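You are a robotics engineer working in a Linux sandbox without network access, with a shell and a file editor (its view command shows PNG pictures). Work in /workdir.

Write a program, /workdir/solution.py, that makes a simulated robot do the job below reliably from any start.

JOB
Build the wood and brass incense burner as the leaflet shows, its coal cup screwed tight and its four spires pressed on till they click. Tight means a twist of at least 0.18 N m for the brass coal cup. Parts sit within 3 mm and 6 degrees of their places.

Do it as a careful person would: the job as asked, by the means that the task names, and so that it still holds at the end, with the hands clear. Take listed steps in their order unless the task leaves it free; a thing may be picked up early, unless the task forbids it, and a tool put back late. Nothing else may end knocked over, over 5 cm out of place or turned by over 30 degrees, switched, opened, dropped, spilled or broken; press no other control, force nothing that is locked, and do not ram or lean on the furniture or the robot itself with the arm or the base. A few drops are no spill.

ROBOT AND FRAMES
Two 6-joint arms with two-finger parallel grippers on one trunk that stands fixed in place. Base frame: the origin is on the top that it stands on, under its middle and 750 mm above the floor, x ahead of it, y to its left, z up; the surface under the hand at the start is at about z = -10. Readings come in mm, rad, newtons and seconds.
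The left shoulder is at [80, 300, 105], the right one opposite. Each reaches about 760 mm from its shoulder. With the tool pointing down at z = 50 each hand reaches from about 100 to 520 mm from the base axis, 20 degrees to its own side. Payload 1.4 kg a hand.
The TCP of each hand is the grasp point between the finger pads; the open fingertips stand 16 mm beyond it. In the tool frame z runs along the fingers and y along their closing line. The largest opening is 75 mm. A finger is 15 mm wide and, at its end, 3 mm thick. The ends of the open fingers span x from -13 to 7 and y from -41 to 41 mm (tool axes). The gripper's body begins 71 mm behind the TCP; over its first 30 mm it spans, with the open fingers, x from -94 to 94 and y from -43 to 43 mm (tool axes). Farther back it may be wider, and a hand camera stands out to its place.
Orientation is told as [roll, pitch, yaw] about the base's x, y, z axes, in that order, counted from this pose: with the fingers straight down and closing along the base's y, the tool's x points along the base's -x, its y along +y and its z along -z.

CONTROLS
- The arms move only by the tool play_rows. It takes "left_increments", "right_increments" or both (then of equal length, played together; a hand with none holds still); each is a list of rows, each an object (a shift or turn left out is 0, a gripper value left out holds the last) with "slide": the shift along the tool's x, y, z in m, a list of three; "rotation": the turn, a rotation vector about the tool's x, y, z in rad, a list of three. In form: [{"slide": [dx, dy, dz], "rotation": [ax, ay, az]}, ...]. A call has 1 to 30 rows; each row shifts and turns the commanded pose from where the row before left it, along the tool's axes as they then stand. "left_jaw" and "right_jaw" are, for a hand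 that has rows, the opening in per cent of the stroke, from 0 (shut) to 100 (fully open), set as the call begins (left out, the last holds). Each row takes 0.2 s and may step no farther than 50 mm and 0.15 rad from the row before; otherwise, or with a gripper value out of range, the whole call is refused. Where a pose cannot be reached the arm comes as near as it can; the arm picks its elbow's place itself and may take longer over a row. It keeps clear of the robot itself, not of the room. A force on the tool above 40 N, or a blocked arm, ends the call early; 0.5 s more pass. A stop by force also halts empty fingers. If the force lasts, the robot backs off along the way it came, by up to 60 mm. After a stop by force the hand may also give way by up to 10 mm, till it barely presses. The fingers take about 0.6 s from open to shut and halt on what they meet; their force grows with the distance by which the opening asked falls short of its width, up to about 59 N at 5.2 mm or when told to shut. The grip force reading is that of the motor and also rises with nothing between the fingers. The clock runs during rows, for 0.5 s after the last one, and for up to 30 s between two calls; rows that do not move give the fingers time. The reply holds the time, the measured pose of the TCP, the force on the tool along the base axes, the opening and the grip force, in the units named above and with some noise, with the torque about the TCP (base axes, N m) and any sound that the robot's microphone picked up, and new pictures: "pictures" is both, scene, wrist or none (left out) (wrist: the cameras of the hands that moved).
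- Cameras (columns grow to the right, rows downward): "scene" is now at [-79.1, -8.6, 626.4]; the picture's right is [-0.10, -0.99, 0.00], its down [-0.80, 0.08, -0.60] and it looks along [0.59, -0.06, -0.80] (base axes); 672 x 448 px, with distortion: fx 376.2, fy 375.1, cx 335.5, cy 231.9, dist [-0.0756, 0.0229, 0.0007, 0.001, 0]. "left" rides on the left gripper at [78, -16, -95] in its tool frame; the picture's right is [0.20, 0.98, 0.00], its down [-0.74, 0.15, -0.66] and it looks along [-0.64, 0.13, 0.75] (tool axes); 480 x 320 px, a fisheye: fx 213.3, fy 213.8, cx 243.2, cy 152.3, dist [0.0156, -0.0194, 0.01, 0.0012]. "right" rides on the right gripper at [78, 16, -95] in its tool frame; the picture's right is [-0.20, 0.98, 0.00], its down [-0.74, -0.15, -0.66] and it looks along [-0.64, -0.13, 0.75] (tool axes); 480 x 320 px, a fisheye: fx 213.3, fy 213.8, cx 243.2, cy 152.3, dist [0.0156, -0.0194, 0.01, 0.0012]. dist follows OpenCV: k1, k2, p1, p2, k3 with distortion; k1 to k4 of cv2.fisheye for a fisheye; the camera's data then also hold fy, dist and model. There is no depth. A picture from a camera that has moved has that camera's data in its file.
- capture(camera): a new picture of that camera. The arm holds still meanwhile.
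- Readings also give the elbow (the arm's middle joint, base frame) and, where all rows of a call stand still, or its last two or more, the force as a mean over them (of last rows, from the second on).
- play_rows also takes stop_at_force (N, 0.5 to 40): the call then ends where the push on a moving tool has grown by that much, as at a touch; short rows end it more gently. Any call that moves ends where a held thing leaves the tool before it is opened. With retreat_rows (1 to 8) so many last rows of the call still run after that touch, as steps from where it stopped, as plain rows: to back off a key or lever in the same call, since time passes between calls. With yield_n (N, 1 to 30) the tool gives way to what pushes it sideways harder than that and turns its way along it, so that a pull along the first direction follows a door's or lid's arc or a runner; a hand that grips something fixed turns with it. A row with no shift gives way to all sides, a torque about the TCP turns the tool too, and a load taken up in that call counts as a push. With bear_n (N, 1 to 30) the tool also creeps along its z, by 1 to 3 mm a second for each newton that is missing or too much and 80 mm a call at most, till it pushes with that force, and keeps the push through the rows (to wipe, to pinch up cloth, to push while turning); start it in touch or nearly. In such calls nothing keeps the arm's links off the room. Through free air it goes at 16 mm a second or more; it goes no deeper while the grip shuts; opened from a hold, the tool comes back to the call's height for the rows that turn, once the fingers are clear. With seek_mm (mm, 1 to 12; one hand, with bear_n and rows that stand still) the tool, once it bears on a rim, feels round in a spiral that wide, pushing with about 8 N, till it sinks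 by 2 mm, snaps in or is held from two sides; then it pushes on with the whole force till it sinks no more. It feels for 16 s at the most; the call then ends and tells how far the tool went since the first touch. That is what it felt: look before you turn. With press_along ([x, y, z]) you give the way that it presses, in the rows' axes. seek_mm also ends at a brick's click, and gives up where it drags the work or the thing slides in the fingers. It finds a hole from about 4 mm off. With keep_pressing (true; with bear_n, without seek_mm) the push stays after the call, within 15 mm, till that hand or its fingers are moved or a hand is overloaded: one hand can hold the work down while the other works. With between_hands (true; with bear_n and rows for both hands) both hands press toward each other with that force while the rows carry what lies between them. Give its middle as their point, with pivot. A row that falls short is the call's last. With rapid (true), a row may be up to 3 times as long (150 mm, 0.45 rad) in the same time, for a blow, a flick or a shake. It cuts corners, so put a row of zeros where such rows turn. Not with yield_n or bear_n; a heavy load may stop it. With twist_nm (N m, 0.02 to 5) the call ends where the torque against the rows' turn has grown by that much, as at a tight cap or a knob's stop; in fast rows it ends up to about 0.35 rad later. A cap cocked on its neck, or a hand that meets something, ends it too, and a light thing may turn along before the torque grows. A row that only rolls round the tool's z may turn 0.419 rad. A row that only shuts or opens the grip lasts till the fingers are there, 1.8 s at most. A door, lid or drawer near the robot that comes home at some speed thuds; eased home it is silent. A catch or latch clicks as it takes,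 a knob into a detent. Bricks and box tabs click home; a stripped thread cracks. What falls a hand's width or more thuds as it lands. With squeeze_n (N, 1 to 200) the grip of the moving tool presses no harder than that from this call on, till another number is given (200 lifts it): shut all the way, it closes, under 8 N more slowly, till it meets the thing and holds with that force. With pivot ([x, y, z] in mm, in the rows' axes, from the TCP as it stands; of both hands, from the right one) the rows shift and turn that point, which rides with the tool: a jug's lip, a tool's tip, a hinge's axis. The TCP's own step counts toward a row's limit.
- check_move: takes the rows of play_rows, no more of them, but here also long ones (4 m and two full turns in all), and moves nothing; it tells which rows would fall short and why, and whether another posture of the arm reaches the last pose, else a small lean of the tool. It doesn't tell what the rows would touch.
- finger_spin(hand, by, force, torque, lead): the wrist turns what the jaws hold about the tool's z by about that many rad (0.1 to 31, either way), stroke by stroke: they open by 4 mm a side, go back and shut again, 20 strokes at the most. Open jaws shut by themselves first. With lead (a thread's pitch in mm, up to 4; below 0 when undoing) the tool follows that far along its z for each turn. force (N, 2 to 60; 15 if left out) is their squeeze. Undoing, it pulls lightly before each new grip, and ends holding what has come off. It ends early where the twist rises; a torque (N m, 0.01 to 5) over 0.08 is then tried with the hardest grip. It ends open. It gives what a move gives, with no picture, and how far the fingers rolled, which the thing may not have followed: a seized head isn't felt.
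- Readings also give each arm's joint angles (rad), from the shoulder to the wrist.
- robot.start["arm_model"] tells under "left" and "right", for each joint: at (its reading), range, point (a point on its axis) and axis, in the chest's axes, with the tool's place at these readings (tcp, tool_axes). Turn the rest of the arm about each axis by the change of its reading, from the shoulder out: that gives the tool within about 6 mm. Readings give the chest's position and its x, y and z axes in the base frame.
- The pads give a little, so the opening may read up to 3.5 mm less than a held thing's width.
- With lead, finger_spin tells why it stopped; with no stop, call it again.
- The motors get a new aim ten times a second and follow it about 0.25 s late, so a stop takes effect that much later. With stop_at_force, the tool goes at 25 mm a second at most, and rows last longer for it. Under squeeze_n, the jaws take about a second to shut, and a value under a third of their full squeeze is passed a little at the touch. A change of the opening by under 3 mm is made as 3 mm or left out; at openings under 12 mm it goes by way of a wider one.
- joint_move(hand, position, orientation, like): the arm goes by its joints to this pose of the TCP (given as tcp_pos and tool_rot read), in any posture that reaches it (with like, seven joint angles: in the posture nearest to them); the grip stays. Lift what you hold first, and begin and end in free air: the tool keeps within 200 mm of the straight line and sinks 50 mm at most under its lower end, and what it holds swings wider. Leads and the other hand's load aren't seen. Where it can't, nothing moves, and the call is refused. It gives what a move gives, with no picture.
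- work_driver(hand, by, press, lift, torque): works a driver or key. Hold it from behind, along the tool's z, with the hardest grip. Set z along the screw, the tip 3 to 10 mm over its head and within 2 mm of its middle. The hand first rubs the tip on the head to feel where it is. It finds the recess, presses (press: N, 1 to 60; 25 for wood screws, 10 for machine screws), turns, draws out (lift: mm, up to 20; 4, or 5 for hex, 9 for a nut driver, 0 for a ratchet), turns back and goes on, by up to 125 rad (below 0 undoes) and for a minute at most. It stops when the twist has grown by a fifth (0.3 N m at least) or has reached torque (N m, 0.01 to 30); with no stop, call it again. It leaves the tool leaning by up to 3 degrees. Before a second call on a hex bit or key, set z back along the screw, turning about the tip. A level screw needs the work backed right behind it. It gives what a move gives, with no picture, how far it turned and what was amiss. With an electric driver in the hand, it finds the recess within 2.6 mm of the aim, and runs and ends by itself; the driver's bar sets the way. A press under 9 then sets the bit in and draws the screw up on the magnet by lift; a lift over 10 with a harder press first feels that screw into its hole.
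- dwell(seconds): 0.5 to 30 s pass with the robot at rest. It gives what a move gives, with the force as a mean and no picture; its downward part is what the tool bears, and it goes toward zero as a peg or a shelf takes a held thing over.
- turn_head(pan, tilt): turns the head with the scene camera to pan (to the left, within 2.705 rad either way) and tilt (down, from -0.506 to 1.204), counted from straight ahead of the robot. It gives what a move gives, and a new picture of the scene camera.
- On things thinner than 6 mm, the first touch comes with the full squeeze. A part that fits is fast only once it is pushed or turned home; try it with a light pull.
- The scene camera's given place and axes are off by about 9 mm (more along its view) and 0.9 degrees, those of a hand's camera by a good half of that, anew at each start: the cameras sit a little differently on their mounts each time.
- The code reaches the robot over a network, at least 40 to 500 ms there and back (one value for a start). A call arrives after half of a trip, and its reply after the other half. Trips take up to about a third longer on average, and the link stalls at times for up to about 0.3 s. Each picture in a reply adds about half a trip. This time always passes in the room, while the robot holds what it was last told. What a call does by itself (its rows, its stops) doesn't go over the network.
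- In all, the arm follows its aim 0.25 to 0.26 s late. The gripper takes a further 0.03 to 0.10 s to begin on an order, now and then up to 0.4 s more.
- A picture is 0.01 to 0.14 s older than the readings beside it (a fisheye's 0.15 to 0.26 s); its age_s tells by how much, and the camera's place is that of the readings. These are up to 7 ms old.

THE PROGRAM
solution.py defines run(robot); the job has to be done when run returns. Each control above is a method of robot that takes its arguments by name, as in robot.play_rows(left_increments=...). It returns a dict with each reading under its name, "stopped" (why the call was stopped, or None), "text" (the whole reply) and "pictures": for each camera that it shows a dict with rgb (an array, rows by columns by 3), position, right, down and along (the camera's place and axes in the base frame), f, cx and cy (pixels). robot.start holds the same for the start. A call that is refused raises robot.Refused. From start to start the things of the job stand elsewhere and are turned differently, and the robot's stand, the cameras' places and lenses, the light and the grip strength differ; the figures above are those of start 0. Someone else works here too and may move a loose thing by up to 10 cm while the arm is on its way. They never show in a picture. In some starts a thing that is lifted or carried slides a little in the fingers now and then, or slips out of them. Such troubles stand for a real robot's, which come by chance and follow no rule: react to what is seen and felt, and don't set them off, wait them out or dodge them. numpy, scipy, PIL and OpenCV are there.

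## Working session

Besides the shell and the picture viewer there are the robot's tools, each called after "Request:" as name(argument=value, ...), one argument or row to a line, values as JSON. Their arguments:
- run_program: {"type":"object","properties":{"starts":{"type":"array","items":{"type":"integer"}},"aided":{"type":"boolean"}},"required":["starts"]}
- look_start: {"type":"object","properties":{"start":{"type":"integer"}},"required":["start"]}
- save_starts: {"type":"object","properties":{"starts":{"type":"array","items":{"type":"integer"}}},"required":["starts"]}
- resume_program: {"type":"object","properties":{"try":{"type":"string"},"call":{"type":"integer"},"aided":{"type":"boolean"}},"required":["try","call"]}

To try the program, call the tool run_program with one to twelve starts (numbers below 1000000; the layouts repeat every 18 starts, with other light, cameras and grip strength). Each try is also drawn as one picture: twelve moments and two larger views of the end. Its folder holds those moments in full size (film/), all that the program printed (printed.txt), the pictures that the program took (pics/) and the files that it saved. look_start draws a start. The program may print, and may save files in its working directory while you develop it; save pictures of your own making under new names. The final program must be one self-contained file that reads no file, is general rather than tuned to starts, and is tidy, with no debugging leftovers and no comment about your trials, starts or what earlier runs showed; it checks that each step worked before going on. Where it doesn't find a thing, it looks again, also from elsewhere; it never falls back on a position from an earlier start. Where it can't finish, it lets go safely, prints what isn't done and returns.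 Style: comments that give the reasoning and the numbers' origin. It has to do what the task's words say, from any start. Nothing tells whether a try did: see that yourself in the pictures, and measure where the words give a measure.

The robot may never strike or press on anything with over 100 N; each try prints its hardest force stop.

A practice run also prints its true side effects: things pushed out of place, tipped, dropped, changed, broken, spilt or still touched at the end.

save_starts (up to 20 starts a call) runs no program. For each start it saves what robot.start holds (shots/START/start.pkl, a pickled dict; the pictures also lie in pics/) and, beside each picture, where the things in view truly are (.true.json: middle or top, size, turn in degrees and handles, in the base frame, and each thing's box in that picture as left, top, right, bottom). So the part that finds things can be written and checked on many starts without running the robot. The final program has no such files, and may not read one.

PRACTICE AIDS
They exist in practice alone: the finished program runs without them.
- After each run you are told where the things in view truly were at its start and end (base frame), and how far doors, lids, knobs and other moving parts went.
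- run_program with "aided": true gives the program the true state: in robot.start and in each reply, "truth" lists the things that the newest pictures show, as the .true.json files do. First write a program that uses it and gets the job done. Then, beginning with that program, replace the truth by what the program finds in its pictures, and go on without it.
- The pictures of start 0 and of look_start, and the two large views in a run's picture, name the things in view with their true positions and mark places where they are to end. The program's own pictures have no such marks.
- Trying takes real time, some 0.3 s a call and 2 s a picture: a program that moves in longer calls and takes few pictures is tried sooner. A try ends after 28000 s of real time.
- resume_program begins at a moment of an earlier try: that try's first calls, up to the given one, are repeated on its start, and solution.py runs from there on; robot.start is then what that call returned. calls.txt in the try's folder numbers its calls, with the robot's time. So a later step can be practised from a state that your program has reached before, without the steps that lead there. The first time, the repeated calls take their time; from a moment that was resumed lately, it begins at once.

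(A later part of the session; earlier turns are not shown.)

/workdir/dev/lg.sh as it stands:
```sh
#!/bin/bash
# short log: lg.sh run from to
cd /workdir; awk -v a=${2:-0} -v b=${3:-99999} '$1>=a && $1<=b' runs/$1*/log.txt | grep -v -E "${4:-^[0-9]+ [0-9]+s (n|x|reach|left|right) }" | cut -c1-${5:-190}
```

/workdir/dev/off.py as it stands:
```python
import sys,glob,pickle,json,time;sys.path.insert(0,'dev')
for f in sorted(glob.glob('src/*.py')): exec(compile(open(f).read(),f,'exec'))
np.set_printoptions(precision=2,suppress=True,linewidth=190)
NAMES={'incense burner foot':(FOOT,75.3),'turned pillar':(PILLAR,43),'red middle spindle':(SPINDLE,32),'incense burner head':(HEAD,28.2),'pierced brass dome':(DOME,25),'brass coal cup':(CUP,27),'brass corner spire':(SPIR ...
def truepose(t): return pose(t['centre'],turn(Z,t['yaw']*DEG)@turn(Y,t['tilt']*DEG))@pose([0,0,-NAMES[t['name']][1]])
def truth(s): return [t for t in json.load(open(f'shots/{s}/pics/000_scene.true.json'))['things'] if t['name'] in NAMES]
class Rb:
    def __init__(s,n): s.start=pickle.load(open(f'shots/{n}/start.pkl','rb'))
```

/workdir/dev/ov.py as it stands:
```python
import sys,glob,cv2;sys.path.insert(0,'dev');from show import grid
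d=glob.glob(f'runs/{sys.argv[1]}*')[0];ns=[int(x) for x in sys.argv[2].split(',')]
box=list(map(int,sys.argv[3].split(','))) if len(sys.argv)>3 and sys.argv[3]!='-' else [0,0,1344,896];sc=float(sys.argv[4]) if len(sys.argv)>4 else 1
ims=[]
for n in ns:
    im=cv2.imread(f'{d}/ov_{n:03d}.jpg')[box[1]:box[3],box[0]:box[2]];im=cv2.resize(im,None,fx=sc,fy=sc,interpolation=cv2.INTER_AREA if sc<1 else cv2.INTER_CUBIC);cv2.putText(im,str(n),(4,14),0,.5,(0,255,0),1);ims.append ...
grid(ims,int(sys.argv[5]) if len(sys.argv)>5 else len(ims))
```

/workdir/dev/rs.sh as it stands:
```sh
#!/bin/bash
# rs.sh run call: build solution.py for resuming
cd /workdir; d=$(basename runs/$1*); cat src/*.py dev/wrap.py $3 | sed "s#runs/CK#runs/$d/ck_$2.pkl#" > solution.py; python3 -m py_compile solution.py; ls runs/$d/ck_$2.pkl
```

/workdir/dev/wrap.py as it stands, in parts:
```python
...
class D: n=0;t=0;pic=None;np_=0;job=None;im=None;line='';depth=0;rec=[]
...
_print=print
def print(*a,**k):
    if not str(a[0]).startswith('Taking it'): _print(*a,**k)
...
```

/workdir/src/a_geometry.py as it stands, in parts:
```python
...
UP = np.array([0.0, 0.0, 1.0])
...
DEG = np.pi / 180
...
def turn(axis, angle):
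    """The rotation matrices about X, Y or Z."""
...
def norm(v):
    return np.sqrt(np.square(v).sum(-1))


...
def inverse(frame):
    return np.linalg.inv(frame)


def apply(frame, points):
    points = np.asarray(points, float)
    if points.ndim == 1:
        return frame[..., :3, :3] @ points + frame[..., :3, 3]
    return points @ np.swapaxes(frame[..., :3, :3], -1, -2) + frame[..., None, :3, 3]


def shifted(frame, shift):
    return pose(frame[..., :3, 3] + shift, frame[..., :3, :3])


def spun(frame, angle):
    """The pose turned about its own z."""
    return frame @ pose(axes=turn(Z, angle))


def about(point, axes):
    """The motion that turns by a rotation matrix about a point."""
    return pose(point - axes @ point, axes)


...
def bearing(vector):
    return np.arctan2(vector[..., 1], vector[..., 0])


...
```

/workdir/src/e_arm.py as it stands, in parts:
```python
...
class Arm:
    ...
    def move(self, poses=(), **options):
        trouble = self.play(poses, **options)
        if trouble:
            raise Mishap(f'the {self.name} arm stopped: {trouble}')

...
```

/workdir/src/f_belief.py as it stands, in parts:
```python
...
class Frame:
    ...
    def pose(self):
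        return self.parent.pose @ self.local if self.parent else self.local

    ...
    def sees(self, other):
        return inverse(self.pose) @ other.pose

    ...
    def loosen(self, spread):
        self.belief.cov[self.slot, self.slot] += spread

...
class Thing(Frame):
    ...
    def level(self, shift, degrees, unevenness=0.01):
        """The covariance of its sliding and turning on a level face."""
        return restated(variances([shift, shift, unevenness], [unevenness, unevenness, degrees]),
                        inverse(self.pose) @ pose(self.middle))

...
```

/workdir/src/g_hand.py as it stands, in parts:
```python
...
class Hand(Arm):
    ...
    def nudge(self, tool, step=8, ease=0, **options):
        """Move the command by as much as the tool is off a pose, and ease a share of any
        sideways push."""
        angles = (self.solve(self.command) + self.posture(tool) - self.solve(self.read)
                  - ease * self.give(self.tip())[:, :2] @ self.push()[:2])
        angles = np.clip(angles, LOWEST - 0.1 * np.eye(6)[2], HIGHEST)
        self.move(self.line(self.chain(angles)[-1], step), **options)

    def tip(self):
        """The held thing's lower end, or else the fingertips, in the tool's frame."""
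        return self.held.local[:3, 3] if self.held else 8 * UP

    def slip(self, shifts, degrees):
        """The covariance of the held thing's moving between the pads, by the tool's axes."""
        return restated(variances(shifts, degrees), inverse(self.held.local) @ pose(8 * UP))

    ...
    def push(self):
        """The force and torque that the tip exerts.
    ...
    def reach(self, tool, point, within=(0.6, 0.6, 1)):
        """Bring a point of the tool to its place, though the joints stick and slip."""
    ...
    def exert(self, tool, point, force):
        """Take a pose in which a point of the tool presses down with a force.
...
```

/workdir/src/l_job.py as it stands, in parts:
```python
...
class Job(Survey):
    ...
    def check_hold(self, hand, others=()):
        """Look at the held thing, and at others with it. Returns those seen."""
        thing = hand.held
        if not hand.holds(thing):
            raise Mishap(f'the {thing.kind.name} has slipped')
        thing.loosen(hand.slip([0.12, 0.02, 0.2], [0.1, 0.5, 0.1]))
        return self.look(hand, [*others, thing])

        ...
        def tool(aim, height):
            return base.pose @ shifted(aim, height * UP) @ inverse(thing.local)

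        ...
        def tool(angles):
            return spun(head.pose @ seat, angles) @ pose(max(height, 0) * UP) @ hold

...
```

```bash
cd /workdir && for d in runs/050*; do echo -n "$(basename $d): "; python3 - $d <<'E'
import sys,re
o=[]
for l in open(sys.argv[1]+'/log.txt'):
    w=l.split()+["",""]
    if w[2]=='upright?': o.append(re.search(r'\] ([\d.]+) sd',l)[1][:4]+'/'+''.join(re.findall(r', (\d+)',l.split('true')[1])))
    if w[2]=='plan' and 'pill' in l: o.append('|')
print(*o)
E
done; bash dev/lg.sh 050_start66 56 100 "zzz" 230; cat dev/tr.py dev/pb.py
```

```text
050_start1000: | 0.35/0 | 0.12/0 | 0.45/0 | 0.17/0
050_start1010: | 0.1/0 | 0.06/0 | 0.2/1 | 0.75/0 0.02/0
050_start1013: | 0.21/0 | 0.41/1 | 0.32/0 | 0.53/1 0.22/0
050_start1014: | 0.47/0 | 0.21/0 | 0.45/0 | 0.35/0
050_start1015: | 0.67/1 0.56/0 0.14/0 | 0.19/0 | 0.3/0 | 0.1/0
050_start1016: | 0.81/0 0.43/1 | 0.06/0 | 0.99/0 0.38/1 | 0.39/1
050_start54: | 0.25/0 | 0.4/0 | 0.47/1 | 0.97/1 0.34/0
050_start58: | 0.23/0 | 0.7/1 0.33/1 | 0.69/1 0.32/0 | 0.29/1
050_start64: | 0.06/0 | 0.43/0 | 0.39/0 | 0.25/0
050_start66: | 0.22/1 | 0.72/2 1.21/1 0.32/2 | 0.29/0 | 0.53/0 0.12/1 1.86/4 | 0.38/0 | 0.25/1 | | | | 0.21/179 | |
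050_start70: | 0.19/0 | 0.15/0 | 0.68/1 0.41/0 | 0.72/0 0.16/1
050_start71: | 0.08/1 | 0.48/0 | 0.2/0 | 0.47/0
59 86s   pic15 r: holde+94(19.7,-10.5) pilla0+92(0.7,-0.0) pilla1+96(0.5,-0.4) pilla2+93(0.0,-0.4) pilla3+80(0.0,0.0)
61 88s   pic16 r: holde+94(0.4,-0.4) pilla0+86(0.2,-0.1) pilla1+97(0.2,-0.2) pilla2+52(0.3,-0.5) pilla3+94(0.1,0.0)
63 90s   pic17 r: holde+97(1.7,0.6) pilla0+90(0.3,0.0) pilla1+98(0.0,-0.1) pilla2+51(0.1,-0.2) pilla3+98(0.0,0.2)
65 92s reach 2 [-0.6 -0.4 -1.3] push [ 0.2 0.5 -1. ]
66 94s TRUE pill(288,121,52 y-75 t3)
66 94s grasp right pilla0 tilt 24.23 push [ 0. -0. -0.5] tz 36 -50 F [-0.2 0.2 -0.5] w 16.9
68 96s   pic18 r: pilla0+86(2.2,3.5)
68 96s place right pilla0 
69 103s TRUE pill(364,-85,109 y-144 t2)
71 104s   pic19 r: foot+85(2.0,-3.0) spind+70(0.1,-0.7) spire1+63(0.6,0.1) pilla0+93(0.2,-1.3)
72 104s   pic20 s: foot+91(0.2,-0.0) spind+74(0.1,0.0) spire1+100(0.1,0.1)
73 106s reach 1 [-0.7 -0. -1.9] push [ 0.2 -0. -0.5]
74 106s   pic21 r: foot+72(0.3,0.1) spind+74(0.1,-0.1) spire1+65(0.2,0.0) pilla0+88(0.1,-0.5)
81 113s reach 7 [-0.4 0.4 0.3] push [-0.4 -0.3 0.9]
81 113s lower off [ 0.5 0.1 14.7] [-0.1 0.1 -0.1] push [-0.4 -0.3 0.9] tz 29 -80 F [2. 0.7 3. ] w 16.9 sd [1. 1. 0.9 0.5 0.6 2.5]
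82 114s n off [-0.6 -1.6 13.1] [-0.3 -0.2 0.4] push [-0.1 -0.1 0.3] tz 3 -30 F [-1.5 -1. -0.4] w 16.9
83 115s n off [ 0.1 -0.1 10.1] [-0. -0.1 0.2] push [-0.2 -0. 0.5] tz -36 40 F [-0.9 -1.7 0.4] w 16.9
84 116s n off [0.2 0.2 9.7] [ 0.1 0. -0.1] push [ 0.1 0.1 -0.3] tz -13 40 F [ 0.2 -0.2 -1.6] w 16.9
85 118s n off [-0.7 -0.9 6.1] [-0.1 0. -0.1] push [0.1 0. 0.1] tz 15 40 F [1.6 1.3 1.3] w 16.9
86 119s n off [ 0.6 -0.1 3.9] [ 0.1 0. -0.3] push [ 0.1 0.1 -0.3] tz 41 30 F [-1.1 -1. -1.1] w 16.9
87 120s n off [ 0.2 -0.6 1.3] [-0. -0. -0.1] push [ 0.2 0.1 -0.5] tz 70 -30 F [-0. -0. -0.4] w 16.9
87 120s lowered None off [ 0.2 -0.6 1.3] [-0. -0. -0.1] push [ 0.2 0.1 -0.5] tz 70 -30 F [-0. -0. -0.4] w 16.9
88 120s   pic22 r: foot+81(0.5,-0.3) spind+72(0.1,-0.4) spire1+65(0.4,0.0) pilla0+87(0.1,-0.1)
88 120s upright? [ 0.1 -0.1 1.6] 0.22 sd [0.4 0.4 0.5 0.5 0.6 2.5] push [ 0.2 0.1 -0.5] true [(88.0, 1)]
89 120s   pic23 s: foot+92(0.2,-0.1) spind+85(0.0,-0.0) spire1+100(0.1,0.0)
90 123s TRUE foot(325,-94,75 y-40 t0) pill(371,-85,89 y-164 t9) spin(325,-94,86 y-3 t0)
91 125s TRUE foot(329,-93,75 y-39 t0) pill(359,-82,89 y174 t21) spin(330,-92,86 y-5 t0)
92 125s   pic24 r: foot+78(5.8,1.5) pilla0+70(10.0,-9.0) spind+52(0.1,0.2)
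92 125s sits pilla0 False [0.4 0.9 4.6] 18.99
92 125s MISHAP the pillar does not sit right
92 125s DISENGAGE
94 127s   pic25 r: foot+78(0.4,0.1) spind+49(0.1,0.1)
94 127s ADVANCE pillar
94 127s sits pilla0 False [0.3 0.7 4.8] 19.01
94 127s plan pilla0 right 0.91 None 0.13
97 131s   pic26 r: foot+77(3.8,-0.5) pilla0+84(0.6,-1.0) spind+81(0.5,-0.1)
99 133s   pic27 r: foot+74(2.1,0.3) pilla0+91(0.2,0.2) spind+81(0.1,0.2)
# true offset of the held thing from nearest seat, per call: tr.py RUN a b kindname
exec(open('dev/off.py').read())
R=pickle.load(open(glob.glob(f'runs/{sys.argv[1]}*')[0]+'/rec.pkl','rb'));last=None
for n in range(int(sys.argv[2]),int(sys.argv[3])+1):
    c,k,r=R[n]
    if c=='capture': continue
    h=k.get('hand') or ('left' if 'left_increments' in k else 'right');T=r['truth']
    C=[t for t in T if sys.argv[4] in t['name'] and 'holder' not in t['name']]
    if not C: continue
    t=min(C,key=lambda t:norm(np.subtract(t['centre'],r[h+'_tcp_pos'])));kind=NAMES[t['name']][0]
    B=[b for b in T if NAMES.get(b['name'],[0])[0] is SEATS[kind][0]]
    if not B: continue
    S=[truepose(B[0])@s for s in SEATS[kind][1]];P=truepose(t);d=min((P[:3,3]-s[:3,3] for s in S),key=norm)
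    s=f"({d[0]:.1f},{d[1]:.1f},{d[2]:.0f})t{t['tilt']}"
    if s!=last: print(f'{n}:{s}',end=' ')
    last=s
print()
exec(open('dev/off.py').read())
import re
rows=[]
for d in sorted(sum([glob.glob(f'runs/{r}*') for r in sys.argv[1:]],[])):
    R=pickle.load(open(d+'/rec.pkl','rb'));last=None
    for l in open(d+'/log.txt'):
        if ' grasp ' in l and 'pilla' in l: h=l.split()[3];g=int(l.split()[0])
        if 'upright?' in l: last=int(l.split()[0])
        if ' sits pilla' in l and last:
            n=int(l.split()[0]);k=last
            while R[k][0]=='capture': k-=1
            tcp=np.array(R[k][2][h+'_tcp_pos']);A=Rotation.from_euler('xyz',R[k][2][h+'_tool_rot']).as_matrix()@DOWN
            def P(i,tcp=tcp):
                C=[t for t in R[i][2]['truth'] if t['name']=='turned pillar'];return min(C,key=lambda t:norm((t['centre']-tcp)[:2]))
            a,b=P(last),P(n);last=None
            gt=np.array(R[g][2][h+'_tcp_pos']);G=Rotation.from_euler('xyz',R[g][2][h+'_tool_rot']).as_matrix()@DOWN;g0,g1=P(g-1,gt),P(g,gt);e=np.subtract(g1['centre'],g0['centre'])
            if b['tilt']>1 or a['tilt']>2: continue
            v=np.subtract(a['centre'],b['centre']);rows.append([v@unit(A[:,0]*[1,1,0]),v@A[:,1]*(1 if h=='left' else -1),v[2],a['tilt'],e@unit(G[:,0]*[1,1,0]),e@G[:,1],g1['tilt']])
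rows=np.array(rows);print(len(rows),rows.mean(0),rows.std(0))
for t in (0,1): r=rows[rows[:,3]==t];print(t,len(r),r.mean(0),r.std(0))
print(np.bincount(rows[:,6].astype(int))[:6])
```

```bash
cd /workdir && ls -t dev | head -8; for f in x4 x5; do echo "--- $f"; cat dev/$f.py; done; for d in runs/04[1-9]*; do echo "$d: $(head -c 600 $d/printed.txt)"; done
```

```text
pb.py
shifts.py
tplan.py
wrap.py
ck.py
sm.sh
sp1.py
sc6.py
--- x4
def run(robot):
    np.set_printoptions(precision=2,suppress=True,linewidth=200)
    class L:
        reply=robot.start
        def call(c,**k): L.reply=getattr(robot,c)(**k);a.hear(L.reply);return L.reply
    a=Arm(L,'left',1);a.move(a.line(shifted(a.read,60*UP)),still=2);a.anchor();P=a.command
    def s(t): print(t,(a.read[:3,3]-a.command[:3,3]).round(1),(a.lag()/DEG*100).astype(int))
    for d in (8,0):
        T=shifted(P,d*UP);a.move(a.line(T,8));s(f'to{d}')
        for n in(1,1,10): a.move(still=n);s(f' still{n}')
    q=a.solve(P)
    for amp in (0.6,1.0):
      for d in (8,-8):
        a.move(a.line(shifted(P,d*UP),8))
        a.move([a.chain(q+amp*DEG*f*np.array([.3,1,1,1,.6,.6])*[1,1,-1,1,1,1])[-1] for f in np.repeat([0,1,-.8,.6,-.45,.3,-.15,0],2)]);s(f'dither{amp} from {d}')
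    a.move(a.line(shifted(P,8*UP),8))
    for z in range(6,-12,-2): a.move(a.line(shifted(P,z*UP),1.1));s(f'down{z}')
--- x5
def run(robot):
    w=D.job=Job(Spy(robot))
    for hand in w.hands:
        hand.play(hand.sweep([hand.solve(hand.command) + [0, -0.5, 0.1, 0, 0, 0]]));w.park(hand)
    seed=int(abs(robot.start['left_tcp_pos'][2])*10+abs(robot.start['right_wrist_force'][0])*1000);rng=np.random.default_rng(seed);out=[]
    h=w.hands[0];AX=np.array([[60,300],[0,0],[60,-300]])
    for op in (75,27):
        h.move(h.sweep([np.array([-.3,0.2,1.5,1.0,0,0])]),opening=op,still=5);h.anchor()
        n=0
        while n<600:
            t=rng.normal(0,25*DEG,2)
            T=pose(rng.uniform([-40,-300,0],[300,520,90 if rng.random()<.6 else 200]),Rotation.from_rotvec([*t,0]).as_matrix()@turn(Z,rng.uniform(0,7))@DOWN)
            q=h.solve(T)
            if room(q)<.05 or abs(q[0])>2: continue
            m,r=h.balls(q,op);g=(norm(m[:,None,:2]-AX)-r[:,None]);g[:9]=999;j,i=np.unravel_index(g.argmin(),g.shape)
            if not 85<g.min()<110 or i==2 and rng.random()<.5: continue
            d=unit(np.r_[AX[i]-m[j,:2],0])
            Ts=shifted(T,np.arange(26)[:,None]*3.5*d)
            ok=np.cumprod(room(h.solve(Ts))>.02).astype(bool)
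            if ok.sum()<14: continue
            Ts=Ts[ok]
            q0=h.solve(h.command);q1=h.solve(shifted(T,-30*d+40*UP))
            if room(q1)<0.01: continue
            P=[h.command,*h.chain(np.linspace(q0,q1,5)[1:])[-1],*Ts]
            rows=[motion(a,b) for a,b in zip(P,P[1:])];n+=1
            try: r=robot.check_move(left_increments=[{'slide':(s[:3]/1e3).tolist(),'rotation':s[3:].tolist()} for s in rows])
            except robot.Refused as e: continue
            out.append((op,np.array(P[1:]),r['text']))
    w.park(h)
    pickle.dump(out,open('cm.pkl','wb'))
runs/041_start38: 20 17.2 21.0 [424.3, -93.6, 112.8] [0.1, -0.8, 0.5] None [([426.0, -100.0, 86.0], 1), ([435.0, -186.0, 85.0], 0), ([317.0, 179.0, 51.0], 0), ([472.0, -139.0, 85.0], 0)]
8 17.2 11.5 [424.5, -93.3, 114.3] [0.0, 0.0, 0.0] None [([426.0, -100.0, 87.0], 1), ([435.0, -186.0, 85.0], 0), ([317.0, 179.0, 51.0], 0), ([472.0, -139.0, 85.0], 0)]
4 17.5 6.3 [424.7, -93.1, 114.2] [-0.3, -0.8, -0.6] None [([426.0, -100.0, 87.0], 1), ([435.0, -186.0, 85.0], 0), ([317.0, 179.0, 51.0], 0), ([472.0, -139.0, 85.0], 0)]
2 17.5 5.7 [424.3, -93.3, 114.2] [-0.9, 0.3, -0.5] None [([426.0, -100.0, 87.0], 1), ([435.0, -
runs/042_start38: wait 16.8 49.8 [424.7, -93.6, 114.1] [-1.0, 1.0, -0.2] None [([426.0, -101.0, 87.0], 1), ([435.0, -186.0, 85.0], 0), ([317.0, 179.0, 51.0], 0), ([472.0, -139.0, 85.0], 0)]
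open 35.6 0.0 [424.4, -92.2, 113.6] [-1.5, 1.4, 0.0] None [([611.0, -173.0, 8.0], 90), ([499.0, -206.0, 11.0], 96), ([317.0, 179.0, 51.0], 0), ([509.0, -46.0, 8.0], 90)]
runs/043_start38: (0, 0) ([426.0, -100.0, 89.0], 1) [-1.2, 1.5, -0.8] -> ([426.0, -100.0, 89.0], 1) 4.9 -> ([425.0, -100.0, 85.0], 0)
(2, 0) ([426.0, -101.0, 89.0], 1) [-1.9, 1.0, -0.9] -> ([427.0, -101.0, 88.0], 1) 5.4 -> ([426.0, -101.0, 85.0], 0)
(0, 2) ([426.0, -100.0, 86.0], 1) [1.4, -1.0, -0.2] -> ([426.0, -100.0, 87.0], 1) 4.6 -> ([425.0, -100.0, 85.0], 0)
(-2, 0) ([426.0, -100.0, 85.0], 1) [-1.1, -0.5, 0.2] -> ([426.0, -100.0, 85.0], 1) 5.1 -> ([426.0, -100.0, 85.0], 0)
(0, -2) ([427.0, -100.0, 86.0], 1) [-1.2, 1.6, -1.7] -> ([427.0, -101.0, 85.0], 2) 4.8 -> ([544.0, -32.0, 8.0], 89)
runs/044_start38: 2 0 -1 5 ([426.0, -102.0, 91.0], 2) [-5.9, 4.6, -2.6] -> ([425.0, -101.0, 85.0], 0)
2 1 0 13 ([428.0, -101.0, 90.0], 1) [-2.9, 0.6, -0.7] -> ([427.0, -101.0, 85.0], 0)
2 0 1 0 ([428.0, -100.0, 91.0], 3) [-0.4, 1.1, -1.5] -> ([427.0, -101.0, 85.0], 0)
2 -1 0 0 ([428.0, -101.0, 93.0], 2) [0.2, 0.6, -0.3] -> ([426.0, -101.0, 85.0], 0)
3 0 -1 12 ([428.0, -103.0, 91.0], 3) [-0.6, 1.7, -0.5] -> ([435.0, -96.0, 85.0], 1)
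3 1 0 10 ([431.0, -101.0, 96.0], 3) [0.6, 0.2, 2.1] -> ([431.0, -99.0, 85.0], 0)
3 0 1 13 ([429.0, -97.0, 92.0], 2) [1.9, -2.1, 0.9] -> ([491.0, 50.0, 8.0], 90)
runs/045_start38: z90t2>40 
runs/046_start38: z87t2>[18.2 0.5 z86t2]>88 
```

```bash
cd /workdir && ls runs/050_start66/ck_* | head -30 | tr '\n' ' '; cat > dev/x6.py <<'E'
def experiment(w,hand,base,seat,others):
    p=hand.held;D.seat=None;rng=np.random.default_rng(1);out=[]
    def tr():
        t=min((t for t in D.last if t['name']=='turned pillar'),key=lambda t:norm(p.middle-t['centre']))
        return t['tilt'] if norm(p.middle-t['centre'])<25 else 99,int(t['centre'][2])
    for k in range(16):
        a=k*135%360
        off=inverse(seat)@base.sees(p)
        up=base.pose@spun(seat,bearing(off[:3,0]))@pose(1.5*UP)
        ax=turn(Z,bearing(hand.tool.pose[:3,1])+a*DEG)@[1,0,0]
        T=about(apply(up,5*UP),Rotation.from_rotvec(ax*TILT*DEG).as_matrix())@up@inverse(p.local)
        hand.nudge(T,still=1);hand.reach(T,5*UP,(.4,.4,1.5))
        s=f'{a}:{tr()}'
        T=shifted(hand.tool.pose,-1.5*UP)
        hand.exert(T,hand.tip(),4)
        hand.move(opening=0,still=3,squeeze_n=SQ);s+=f' sq{tr()[0]}'
        hand.exert(T,hand.tip(),F);s+=f' pr{tr()[0]} {hand.push()[2]:.0f}N dz{(hand.tool.pose-T)[2,3]:.0f} g{w.reply[hand.name+"_grasp_force"]:.0f}'
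        hand.exert(hand.tool.pose,hand.tip(),2);s+=f' rel{tr()[0]}'
        hand.move(opening=30,still=4,squeeze_n=200);s+=f' > {tr()}'
        _print(s)
        if tr()[0]>3: break
        up=shifted(up,-1.5*UP);hand.held=None;hand.reach(up@inverse(p.local),5*UP,(.5,.5,1));hand.held=p
        hand.move(opening=0,still=6);p.local=inverse(hand.tool.pose)@up;p.loosen(hand.slip([.3,.3,.5],[.5,.5,2]));base.loosen(base.level(1,1))
        hand.nudge(shifted(hand.tool.pose,3*UP));w.check_hold(hand,others)
    raise SystemError
Job.straighten=experiment
TILT,SQ,F=2,9,10
E
bash dev/rs.sh 050_start66 55 dev/x6.py || true; grep ADVANCE runs/050_start66/log.txt | head -3
```

```text
runs/050_start66/ck_1016.pkl runs/050_start66/ck_1038.pkl runs/050_start66/ck_1081.pkl runs/050_start66/ck_11.pkl runs/050_start66/ck_1100.pkl runs/050_start66/ck_1135.pkl runs/050_start66/ck_1174.pkl runs/050_start66/ck_1197.pkl runs/050_start66/ck_149.pkl runs/050_start66/ck_154.pkl runs/050_start66/ck_187.pkl runs/050_start66/ck_242.pkl runs/050_start66/ck_255.pkl runs/050_start66/ck_295.pkl runs/050_start66/ck_344.pkl runs/050_start66/ck_355.pkl runs/050_start66/ck_359.pkl runs/050_start66/ck_437.pkl runs/050_start66/ck_440.pkl runs/050_start66/ck_504.pkl runs/050_start66/ck_507.pkl runs/050_start66/ck_508.pkl runs/050_start66/ck_54.pkl runs/050_start66/ck_541.pkl runs/050_start66/ck_549.pkl runs/050_start66/ck_561.pkl runs/050_start66/ck_567.pkl runs/050_start66/ck_610.pkl runs/050_start66/ck_611.pkl runs/050_start66/ck_649.pkl 11 24s ADVANCE spindle
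54 73s ADVANCE pillar
94 127s ADVANCE pillarls: cannot access 'runs/050_start66/ck_55.pkl': No such file or directory
```

```bash
cd /workdir && bash dev/rs.sh 050_start66 54 dev/x6.py
```

```text
runs/050_start66/ck_54.pkl
```

Request:
resume_program(
  try="050_start66",
  call=54,
  aided=true,
)

```text
start 66: the program ran to its end; ended at 168 s after 75 calls; force stops 0; side effects: none; picture: runs/051_start66/film.png
truly, at the start (base frame, mm): incense burner foot middle [323.0, -90.0, 75.0], turned -40.0 degrees; turned pillar middle [289.0, 120.0, 52.0], turned -75.0 degrees; turned pillar middle [303.0, 70.0, 52.0], turned -75.0 degrees; turned pillar middle [239.0, 107.0, 52.0], turned -75.0 degrees; turned pillar middle [252.0, 57.0, 52.0], turned -75.0 degrees; red middle spindle middle [542.0, 37.0, 32.0], turned 15.0 degrees; incense burner head middle [430.0, -285.0, 28.0], turned 104.0 degrees; pierced brass dome middle [210.0, -510.0, 25.0], turned 173.0 degrees; brass coal cup middle [298.0, -312.0, 27.0], turned -178.0 degrees; brass corner spire middle [198.0, 217.0, 7.0], turned 6.0 degrees; brass corner spire middle [221.0, 273.0, 7.0], turned 111.0 degrees; brass corner spire middle [391.0, 25.0, 7.0], turned 142.0 degrees; brass corner spire middle [454.0, -74.0, 7.0], turned -132.0 degrees; pillar holder middle [271.0, 88.0, 10.0], turned -75.0 degrees; tin of brass polish middle [662.0, -574.0, 14.0], turned -82.0 degrees; leaflet middle [702.0, -33.0, 132.0], turned -94.0 degrees
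truly, at the end (base frame, mm): incense burner foot middle [324.0, -89.0, 75.0], turned -40.0 degrees; turned pillar middle [431.0, -142.0, 9.0], turned -130.0 degrees; turned pillar middle [303.0, 70.0, 52.0], turned -75.0 degrees; turned pillar middle [239.0, 107.0, 52.0], turned -75.0 degrees; turned pillar middle [252.0, 57.0, 52.0], turned -75.0 degrees; red middle spindle middle [325.0, -90.0, 86.0], turned -9.0 degrees; incense burner head middle [430.0, -285.0, 28.0], turned 104.0 degrees; pierced brass dome middle [210.0, -510.0, 25.0], turned 173.0 degrees; brass coal cup middle [298.0, -312.0, 27.0], turned -178.0 degrees; brass corner spire middle [198.0, 217.0, 7.0], turned 6.0 degrees; brass corner spire middle [221.0, 273.0, 7.0], turned 111.0 degrees; brass corner spire middle [391.0, 25.0, 7.0], turned 142.0 degrees; brass corner spire middle [454.0, -74.0, 7.0], turned -132.0 degrees; pillar holder middle [271.0, 88.0, 10.0], turned -75.0 degrees; leaflet middle [702.0, -33.0, 132.0], turned -94.0 degrees
0:(1, 87) sq1 pr1 -10N dz-2 g11 rel0 > (0, 86)
135:(2, 89) sq2 pr2 -9N dz-4 g12 rel1 > (0, 86)
270:(2, 86) sq3 pr3 -10N dz-2 g11 rel3 > (99, 9)
^^^^^^^^^^^^^^^^^^^^
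  File "solution.py", line 2291, in new
    r=old(*a,**k)
  File "solution.py", line 2140, in advance
    thing, seat = hand.held, self.place(hand, goal)
                             ~~~~~~~~~~^^^^^^^^^^^^
  File "solution.py", line 2291, in new
    r=old(*a,**k)
  File "solution.py", line 1976, in place
    self.straighten(hand, base, seat, others)
    ~~~~~~~~~~~~~~~^^^^^^^^^^^^^^^^^^^^^^^^^^
  File "solution.py", line 2407, in experiment
    raise SystemError
SystemError
```

```bash
cd /workdir && for d in runs/0[2-5]*; do [ -f $d/log.txt ] && grep -n -E "MISHAP.*(slipped|left the|leaves|no longer|dropp)" $d/log.txt | while IFS=: read n l; do echo "$(basename $d) ${l:0:110} <= $(head -$n $d/log.txt | grep -E ' grasp ' | tail -1 | cut -c1-40)"; done; done; echo; grep -l thud runs/0[2-5]*/log.txt | while read f; do echo -n "$(dirname $f|cut -c6-):$(grep thud $f | cut -d' ' -f1 | tr '\n' ',') "; done
```

```text
027_start37 263 342s MISHAP the left arm stopped: stopped in row 6 (left hand): the held thing left the tool; the commande <= 260 338s grasp left cup tilt 38.36 push 
028_start52 194 293s MISHAP the right arm stopped: stopped in row 7 (right hand): the held thing left the tool; the comman <= 191 288s grasp right head tilt 31.48 pus
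040_start41 196 278s MISHAP the right arm stopped: stopped in row 8 (right hand): the held thing left the tool; the comman <= 193 272s grasp right head tilt 31.89 pus
050_start54 605 1033s MISHAP the left arm stopped: stopped in row 9 (left hand): the held thing left the tool; the command <= 602 1026s grasp left spire2 tilt 90.1 pu

023_start4:616, 027_start37:784,1061, 027_start45:426, 027_start53:186,717,805,1403,1976, 040_start39:472, 050_start66:147, 
```

```bash
cd /workdir && cat src/d_vision.py
```

```text
# --------------------------------------------------------------------------------------
# Vision: the edges that the shapes should show are matched with those in a picture.
# --------------------------------------------------------------------------------------

class View:
    """A picture with its lens, in colours relative to the lit table."""

    def __init__(self, picture):
        self.focal = np.array([picture['f'], picture.get('fy', picture['f'])])
        self.centre = np.array([picture['cx'], picture['cy']])
        self.fisheye = picture.get('model') == 'fisheye'
        self.dist = np.array(picture.get('dist', np.zeros(5)), float)
        axes = np.array([picture['right'], picture['down'], picture['along']]).T
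        self.given = pose(picture['position'], rot(rotvec(axes)))
        rgb = picture['rgb'].astype(np.float32)
        self.size = np.array(rgb.shape[1::-1])
        # The pale table is the largest bright area below the horizon, so it serves as white.
        grid = np.mgrid[:self.size[0]:6, :self.size[1]:6].reshape(2, -1).T
        fall = self.rays(grid) @ self.given[2, :3]
        low = rgb[tuple(grid[fall <= max(-0.2, np.percentile(fall, 20))].T[::-1])]
        self.white = np.median(low[low.sum(1) >= 0.7 * np.percentile(low.sum(1), 95)], 0)
        self.colour = cv2.GaussianBlur(rgb / np.maximum(self.white, 1), (0, 0), 0.7)
        self.confirmed = set()  # the frames that it has shown to be where they are believed

    def pixels(self, points):
        """Where points, given in the camera's axes, appear."""
        x, y, z = np.moveaxis(points, -1, 0)
        k = self.dist
        if self.fisheye:
            r = np.maximum(np.hypot(x, y), 1e-9)
            a = np.arctan2(r, z)
            scale = a * np.polyval([*k[3::-1], 1], a * a) / r
            return np.stack([x * scale, y * scale], -1) * self.focal + self.centre
        z = np.maximum(z, 0.5 * np.hypot(x, y))  # the polynomial fails far outside the picture
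        x, y = x / z, y / z
        r2 = x * x + y * y
        scale = np.polyval([k[4], k[1], k[0], 1], r2)
        return np.stack([x * scale + 2 * k[2] * x * y + k[3] * (r2 + 2 * x * x),
                         y * scale + 2 * k[3] * x * y + k[2] * (r2 + 2 * y * y)],
                        -1) * self.focal + self.centre

    def rays(self, pixels):
        """Unit directions, in the camera's axes, of an array of pixels."""
        flat = (np.asarray(pixels, float) - self.centre) / self.focal
        if not self.fisheye and len(flat):
            flat = cv2.undistortPoints(flat.reshape(-1, 1, 2), np.eye(3), self.dist)[:, 0]
            return unit(np.c_[flat, np.ones(len(flat))])
        a = bent = np.maximum(norm(flat), 1e-9)
        for _ in range(4):
            a = bent / np.polyval([*self.dist[3::-1], 1], np.minimum(a * a, 2.5))
        return np.c_[flat * (np.sin(a) / bent)[:, None], np.cos(a)]

    def shows(self, pixels, border=3):
        inside = ((pixels > border) & (pixels < self.size - 1 - border)).all(-1)
        if self.fisheye:  # its picture is a disc as wide as the frame
            inside &= norm(pixels - self.centre) < self.size[0] / 2 - 8 - border
        return inside

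    def sample(self, pixels):
        where = np.moveaxis(pixels, -1, 0)[::-1]
        return np.stack([ndimage.map_coordinates(self.colour[..., c], where, order=1, mode='nearest')
                         for c in range(3)], -1)


def trace(scene, rays):
    """Depth, material and number of the first thing on each ray.

    A scene is a list of (shape, pose in the camera's frame)."""
    depth = np.full(len(rays), np.inf)
    material, owner = np.full(len(rays), TABLE), np.full(len(rays), -1)
    for number, (shape, frame) in enumerate(scene):
        eye, local = inverse(frame)[:3, 3], rays @ frame[:3, :3]
        for body in shape.bodies:
            reach = body.trace(eye, local)
            first = reach < depth
            depth[first], material[first], owner[first] = reach[first], body.material, number
    return depth, material, owner


class Outline:
    """The visible edges of the first thing of a scene, with the colour step expected at each."""

    def __init__(self, view, scene):
        self.view = view
        shape, frame = scene[0]
        eye = inverse(frame)[:3, 3]
        # A mark is of no use if it looks thin, or is seen so flatly that the varnish outshines it.
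        self.points, self.along, middles = np.split(shape.marks[:, :9], 3, axis=1)
        pixel, across = self.project(frame)
        broad = ((view.pixels(apply(frame, middles)) - pixel) * across).sum(1) > 1.8
        normals = unit(np.cross(self.along, middles - self.points))
        marks = shape.marks[broad & ((normals * unit(eye - middles)).sum(1) > 0.3)]
        found = [(marks[:, :3], marks[:, 3:6])] + [body.edges(eye) for body in shape.bodies]
        self.points, self.along = map(np.vstack, zip(*found))
        pixel, across = self.project(frame)
        # Blur makes edge points less than two pixels apart say the same.
        cells = np.c_[pixel // 2, np.round(across), norm(apply(frame, self.points)) // 8]
        chosen = np.unique(cells, axis=0, return_index=True)[1]
        chosen = chosen[view.shows(pixel[chosen])]
        # Rays just beside an edge tell whether it is hidden and what lies on its two sides.
        # Those further out tell whether another edge is so near that blur would merge them.
        beside = pixel[chosen] + np.array([-0.3, 0.3, -2.0, 2.0])[:, None, None] * across[chosen]
        depth, material, owner = (a.reshape(4, len(chosen)) for a
                                  in trace(scene, view.rays(beside.reshape(-1, 2))))
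        keep = ((depth[:2].max(0) > norm(apply(frame, self.points[chosen])) - 1)
                & (owner[:2] == 0).any(0) & (material[:2] == material[2:]).all(0))
        marked = chosen < len(marks)
        material[:2, marked] = marks[chosen[marked], 9:].T
        self.points, self.along = self.points[chosen[keep]], self.along[chosen[keep]]
        sides, own = material[:2, keep], owner[:2, keep] == 0
        self.outward = 1.0 * own[0] - own[1]
        # Other edges show only by their shading, which also decides if wood is the darker side.
        # Brass beside wood mirrors it.
        self.wooden = (sides == WOOD).any(0)
        self.plain = (sides[0] != sides[1]) & ~(self.wooden & np.isin(sides, (FINGER, RED, BRASS)).any(0))
        if shape.bodies[0].material == BRASS:  # broad, steep flanks fade into what they mirror
            flare = (self.points[:, :2] * self.along[:, :2]).sum(1) * self.along[:, 2]
            self.plain &= (flare < -0.1) | (self.along[:, 2] == 0) | (norm(self.points[:, :2]) < 12)
        # Behind an edge with nothing known there lies the pale table or the dark room.
        self.open = 1.0 * (sides[1] == TABLE) - (sides[0] == TABLE)
        steps = np.diff(COLOURS[[sides, np.where(sides == TABLE, ROOM, sides)]], axis=1)[:, 0]
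        # Brass mirrors light and dark, so only its hue counts.
        self.steps = unit(steps - steps.mean(2, keepdims=True) * (sides == BRASS).any(0)[:, None])

    def project(self, frame):
        pixel = self.view.pixels(apply(frame, self.points))
        along = unit(self.view.pixels(apply(frame, self.points + 0.05 * self.along)) - pixel)
        return pixel, along[:, ::-1] * [1, -1]

    def flow(self, frame):
        """How the edge points' pixels change with a small motion of the thing: n x 2 x 6."""
        pixels = [self.view.pixels(apply(nudged(frame, step), self.points))
                  for step in 1e-4 * np.eye(7, 6)]
        return np.stack(pixels[:6] - pixels[6], -1) / 1e-4

    def slide(self, frame, spread):
        """The shift in the picture that fits best, given its covariance."""
        pixel, across = self.project(frame)
        reach = int(min(3.5 * np.sqrt(spread.diagonal().max()), 60)) + 1
        smooth = np.pad(cv2.GaussianBlur(self.view.colour, (0, 0), 1.2),
                        [(reach + 4, reach + 4)] * 2 + [(0, 0)], 'edge')
        dx, dy = (cv2.Sobel(smooth, -1, *d) / 8 for d in ((1, 0), (0, 1)))
        dark = smooth[..., 1] < DARK
        chosen = np.flatnonzero(self.plain)
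        shifts = np.mgrid[-reach:reach + 1, -reach:reach + 1].T
        score = np.zeros(shifts.shape[:2])
        for i in chosen[::1 + len(chosen) // 120]:
            here, behind = (np.s_[v:v + 2 * reach + 1, u:u + 2 * reach + 1] for u, v in
                            np.round([pixel[i], pixel[i] + 3 * self.open[i] * across[i]]).astype(int) + 4)
            step = np.where(dark[behind][..., None], self.steps[1][i], self.steps[0][i])
            gx, gy = (dx[here] * step).sum(2), (dy[here] * step).sum(2)
            size = np.maximum(gx * across[i, 0] + gy * across[i, 1]
                              - abs(gx * across[i, 1] - gy * across[i, 0]), 0)
            score += size / (size + 0.04)
        score *= 1 - ((shifts @ inverse(spread)) * shifts).sum(2) / 50
        return shifts.reshape(-1, 2)[score.argmax()]

    def match(self, frame, reach):
        """Find each edge in the picture within reach pixels of where the pose puts it."""
        pixel, self.across = self.project(frame)
        offsets = np.arange(-reach - 3, reach + 3.1, 0.5)
        colours = self.view.sample(pixel[:, None] + offsets[:, None] * self.across[:, None])
        slope = (colours[:, 7:-3] - colours[:, 3:-7]) / 2
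        dark = np.where(self.open[:, None] > 0, colours[:, 10:, 1], colours[:, :-10, 1]) < DARK
        step = np.where(dark[..., None], self.steps[1][:, None], self.steps[0][:, None])
        plain = self.plain[:, None] & ~(dark & (self.wooden & (self.open != 0))[:, None])
        size = np.where(plain, (slope * step).sum(2), norm(slope))
        size = np.maximum(size - 0.008, 0)  # grain gives slopes of about this much a pixel
        before, here, after = size[:, :-2], size[:, 1:-1], size[:, 2:]
        offsets = offsets[6:-6]
        peaks = here / (here + 0.05) * ((here >= before) & (here > after))
        best = (np.arange(len(pixel)), (peaks * np.exp(-0.5 * (offsets / reach) ** 2)).argmax(1))
        bend = np.minimum(before[best] - 2 * here[best] + after[best], -1e-6)
        offset = offsets[best[1]] + np.clip(0.25 * (before[best] - after[best]) / bend, -0.3, 0.3)
        self.found = pixel + offset[:, None] * self.across
        self.strength, self.trust = peaks[best], np.where(plain[:, 1:-1][best], 1, 0.5)

    def misses(self, frame):
        """How far the matched edges lie from where a pose puts them, in pixels."""
        return ((self.view.pixels(apply(frame, self.points)) - self.found) * self.across).sum(1)

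    def quality(self, frame):
        """The share of the edges, above all the plain ones, that lie where they belong."""
        self.match(frame, 2)
        met = (abs(self.misses(frame)) < 1) & (self.strength > 0.25 * self.trust)
        return float(np.average(met, weights=self.trust ** 2))


class Fit:
    """The pose in which the first thing of a scene has its edges on those of the picture.

    The spread is the covariance of its pose, as a small motion: first before, then after."""

    def __init__(self, view, scene, spread):
        shape, start = scene[0]
        self.start, self.prior = start, spread
        self.frame, self.spread, self.quality = start, spread, 0.0
        self.outline = Outline(view, scene)
        if not self.visible():
            return
        flow = self.outline.flow(start)
        doubt = np.sqrt(np.einsum('npi,ij,npj->n', flow, spread, flow).mean())  # in pixels
        if doubt > 1.5 and self.outline.plain.mean() > 0.25:
            mean = flow.mean(0)
            wander = mean @ spread @ mean.T + np.eye(2)
            shift = self.outline.slide(start, wander)
            self.frame = nudged(start, spread @ mean.T @ inverse(wander) @ shift)
        for reach in (6, 4, 3, 2, 2)[0 if doubt > 4 else 2:]:
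            self.outline = Outline(view, [(shape, self.frame)] + scene[1:])
            if not self.visible():
                return
            self.outline.match(self.frame, reach)
            self.settle(reach / 4)
        self.quality = self.outline.quality(self.frame)

    def visible(self):
        return np.where(self.outline.plain, 1, 0.25).sum() >= 12

    def shift(self):
        return motion(self.start, self.frame)

    def surprise(self):
        """The square of how many standard deviations the fit lies from where it began."""
        return self.shift() @ inverse(self.prior) @ self.shift()

    def evidence(self, spread):
        """The log likelihood of the edges found, but for a constant, had this been the spread."""
        pull = inverse(self.spread) @ self.shift()
        known = inverse(self.spread) - inverse(self.prior) + inverse(spread)
        return (pull @ inverse(known) @ pull - np.linalg.slogdet(known @ spread)[1]) / 2

    def settle(self, tolerance):
        """Least squares that let stray edges go. A seventh unknown is how much blur and
        glare swell the whole outline (0.2 px); an edge point counts as good to 0.45 px."""
        outline = self.outline
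        slopes = np.c_[np.einsum('np,npi->ni', outline.across, outline.flow(self.frame)),
                       outline.outward]
        weights = outline.trust * (outline.strength / 0.45) ** 2
        prior, swell = np.eye(7) / 0.2 ** 2, 0.0
        prior[:6, :6] = inverse(self.prior)
        for _ in range(4):
            misses = outline.misses(self.frame) + swell * outline.outward
            weighted = slopes.T * weights / (1 + (misses / tolerance) ** 2) ** 2
            after = inverse(weighted @ slopes + prior)
            step = -after @ (weighted @ misses + prior @ np.r_[self.shift(), swell])
            self.frame, swell = nudged(self.frame, step[:6]), swell + step[6]
        self.spread = after[:6, :6]
```

```bash
cd /workdir && bash dev/lg.sh 050_start66 236 300 "zzz" 170 | grep -v -E " (n|x|reach) " | head -30; ls runs/050_start66/pics | head -3
```

```text
239 286s TRUE foot(340,-76,75 y-33 t0) pill(356,-90,63 y-53 t90) pill(247,-217,9 y63 t90) spin(339,-76,86 y1 t0)
240 288s TRUE pill(125,-455,9 y-117 t90)
241 288s   pic69 r: foot+80(4.0,1.3) pilla1-17 pilla3-5 spind+90(0.2,0.1)
242 288s TRUE pill(114,-477,9 y63 t90)
242 288s   pic70 s: foot+89(4.8,0.8) pilla1-40 pilla3-18 spind+89(0.1,-0.0)
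242 288s MISHAP the pillar is not where it was
242 288s DISENGAGE
244 290s   pic71 r: foot+80(0.2,-0.2) spind+88(0.1,0.1) pilla3-8
245 290s   pic72 s: foot+88(0.0,0.0) spind+81(0.0,0.0) pilla3-18
245 290s hover [341.1 -78.4 60. ]
248 294s   pic73 r: foot+88(1.6,0.7) spind+88(0.4,-0.5) pilla3-10
248 294s hover [382.9 -69.1 87.7]
253 306s   pic74 l: foot+92(2.9,1.2) spind+80(0.3,0.1) pilla3-7
254 306s   pic75 l: foot+92(0.0,0.1) holde-0 spind+81(0.1,0.0) spire3+92(0.2,0.0) pilla1+72(13.2,-0.1)
254 306s adopt pilla1 [ 20.8 -756.2 8.7] 90 True
254 306s adopt pilla3 [ -6.8 -745.5 8.7] 90 False
254 306s adopt pilla3 [ -8.8 -755.9 8.7] 90 True
255 311s   pic76 s:
255 311s ADVANCE pillar
255 311s plan pilla2 right 0.41 None 0.32
260 323s   pic77 r: foot+90(0.8,1.0) holde+96(0.6,0.2) pilla2+83(0.1,0.0)
262 325s   pic78 r: foot+88(1.4,0.6) holde+98(0.8,0.5) pilla2+81(0.1,-0.0)
264 327s   pic79 r: foot+89(0.4,-0.1) holde+92(0.4,0.3) pilla2+85(0.1,0.1)
265 330s grasp right pilla2 tilt 24.16 push [ 0.2 0.2 -1.1] tz 17 -10 F [-0.3 -0.1 0.5] w 16.6
267 332s   pic80 r: pilla2+85(0.6,0.1)
267 332s place right pilla2 
268 335s TRUE pill(383,-66,111 y-107 t0)
270 336s   pic81 r: foot+61(1.9,0.2) pilla0+54(0.6,-0.2) spind+56(0.2,-0.0) spire1+85(0.1,-0.0) spire3+87(0.8,0.6) pilla2+90(0.1,0.1)
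271 336s   pic82 s: foot+85(0.0,0.0) pilla0+98(6.4,-5.5) spind+69(0.0,0.0) spire3+92(0.0,-0.0)
272 338s TRUE pill(358,-90,70 y-102 t76)
000_left.json
000_left.png
000_right.json
```

```bash
cd /workdir && python3 dev/ov.py 050_start66 71,73,74,75 - 0.7 2
```

```text
(no output)
```

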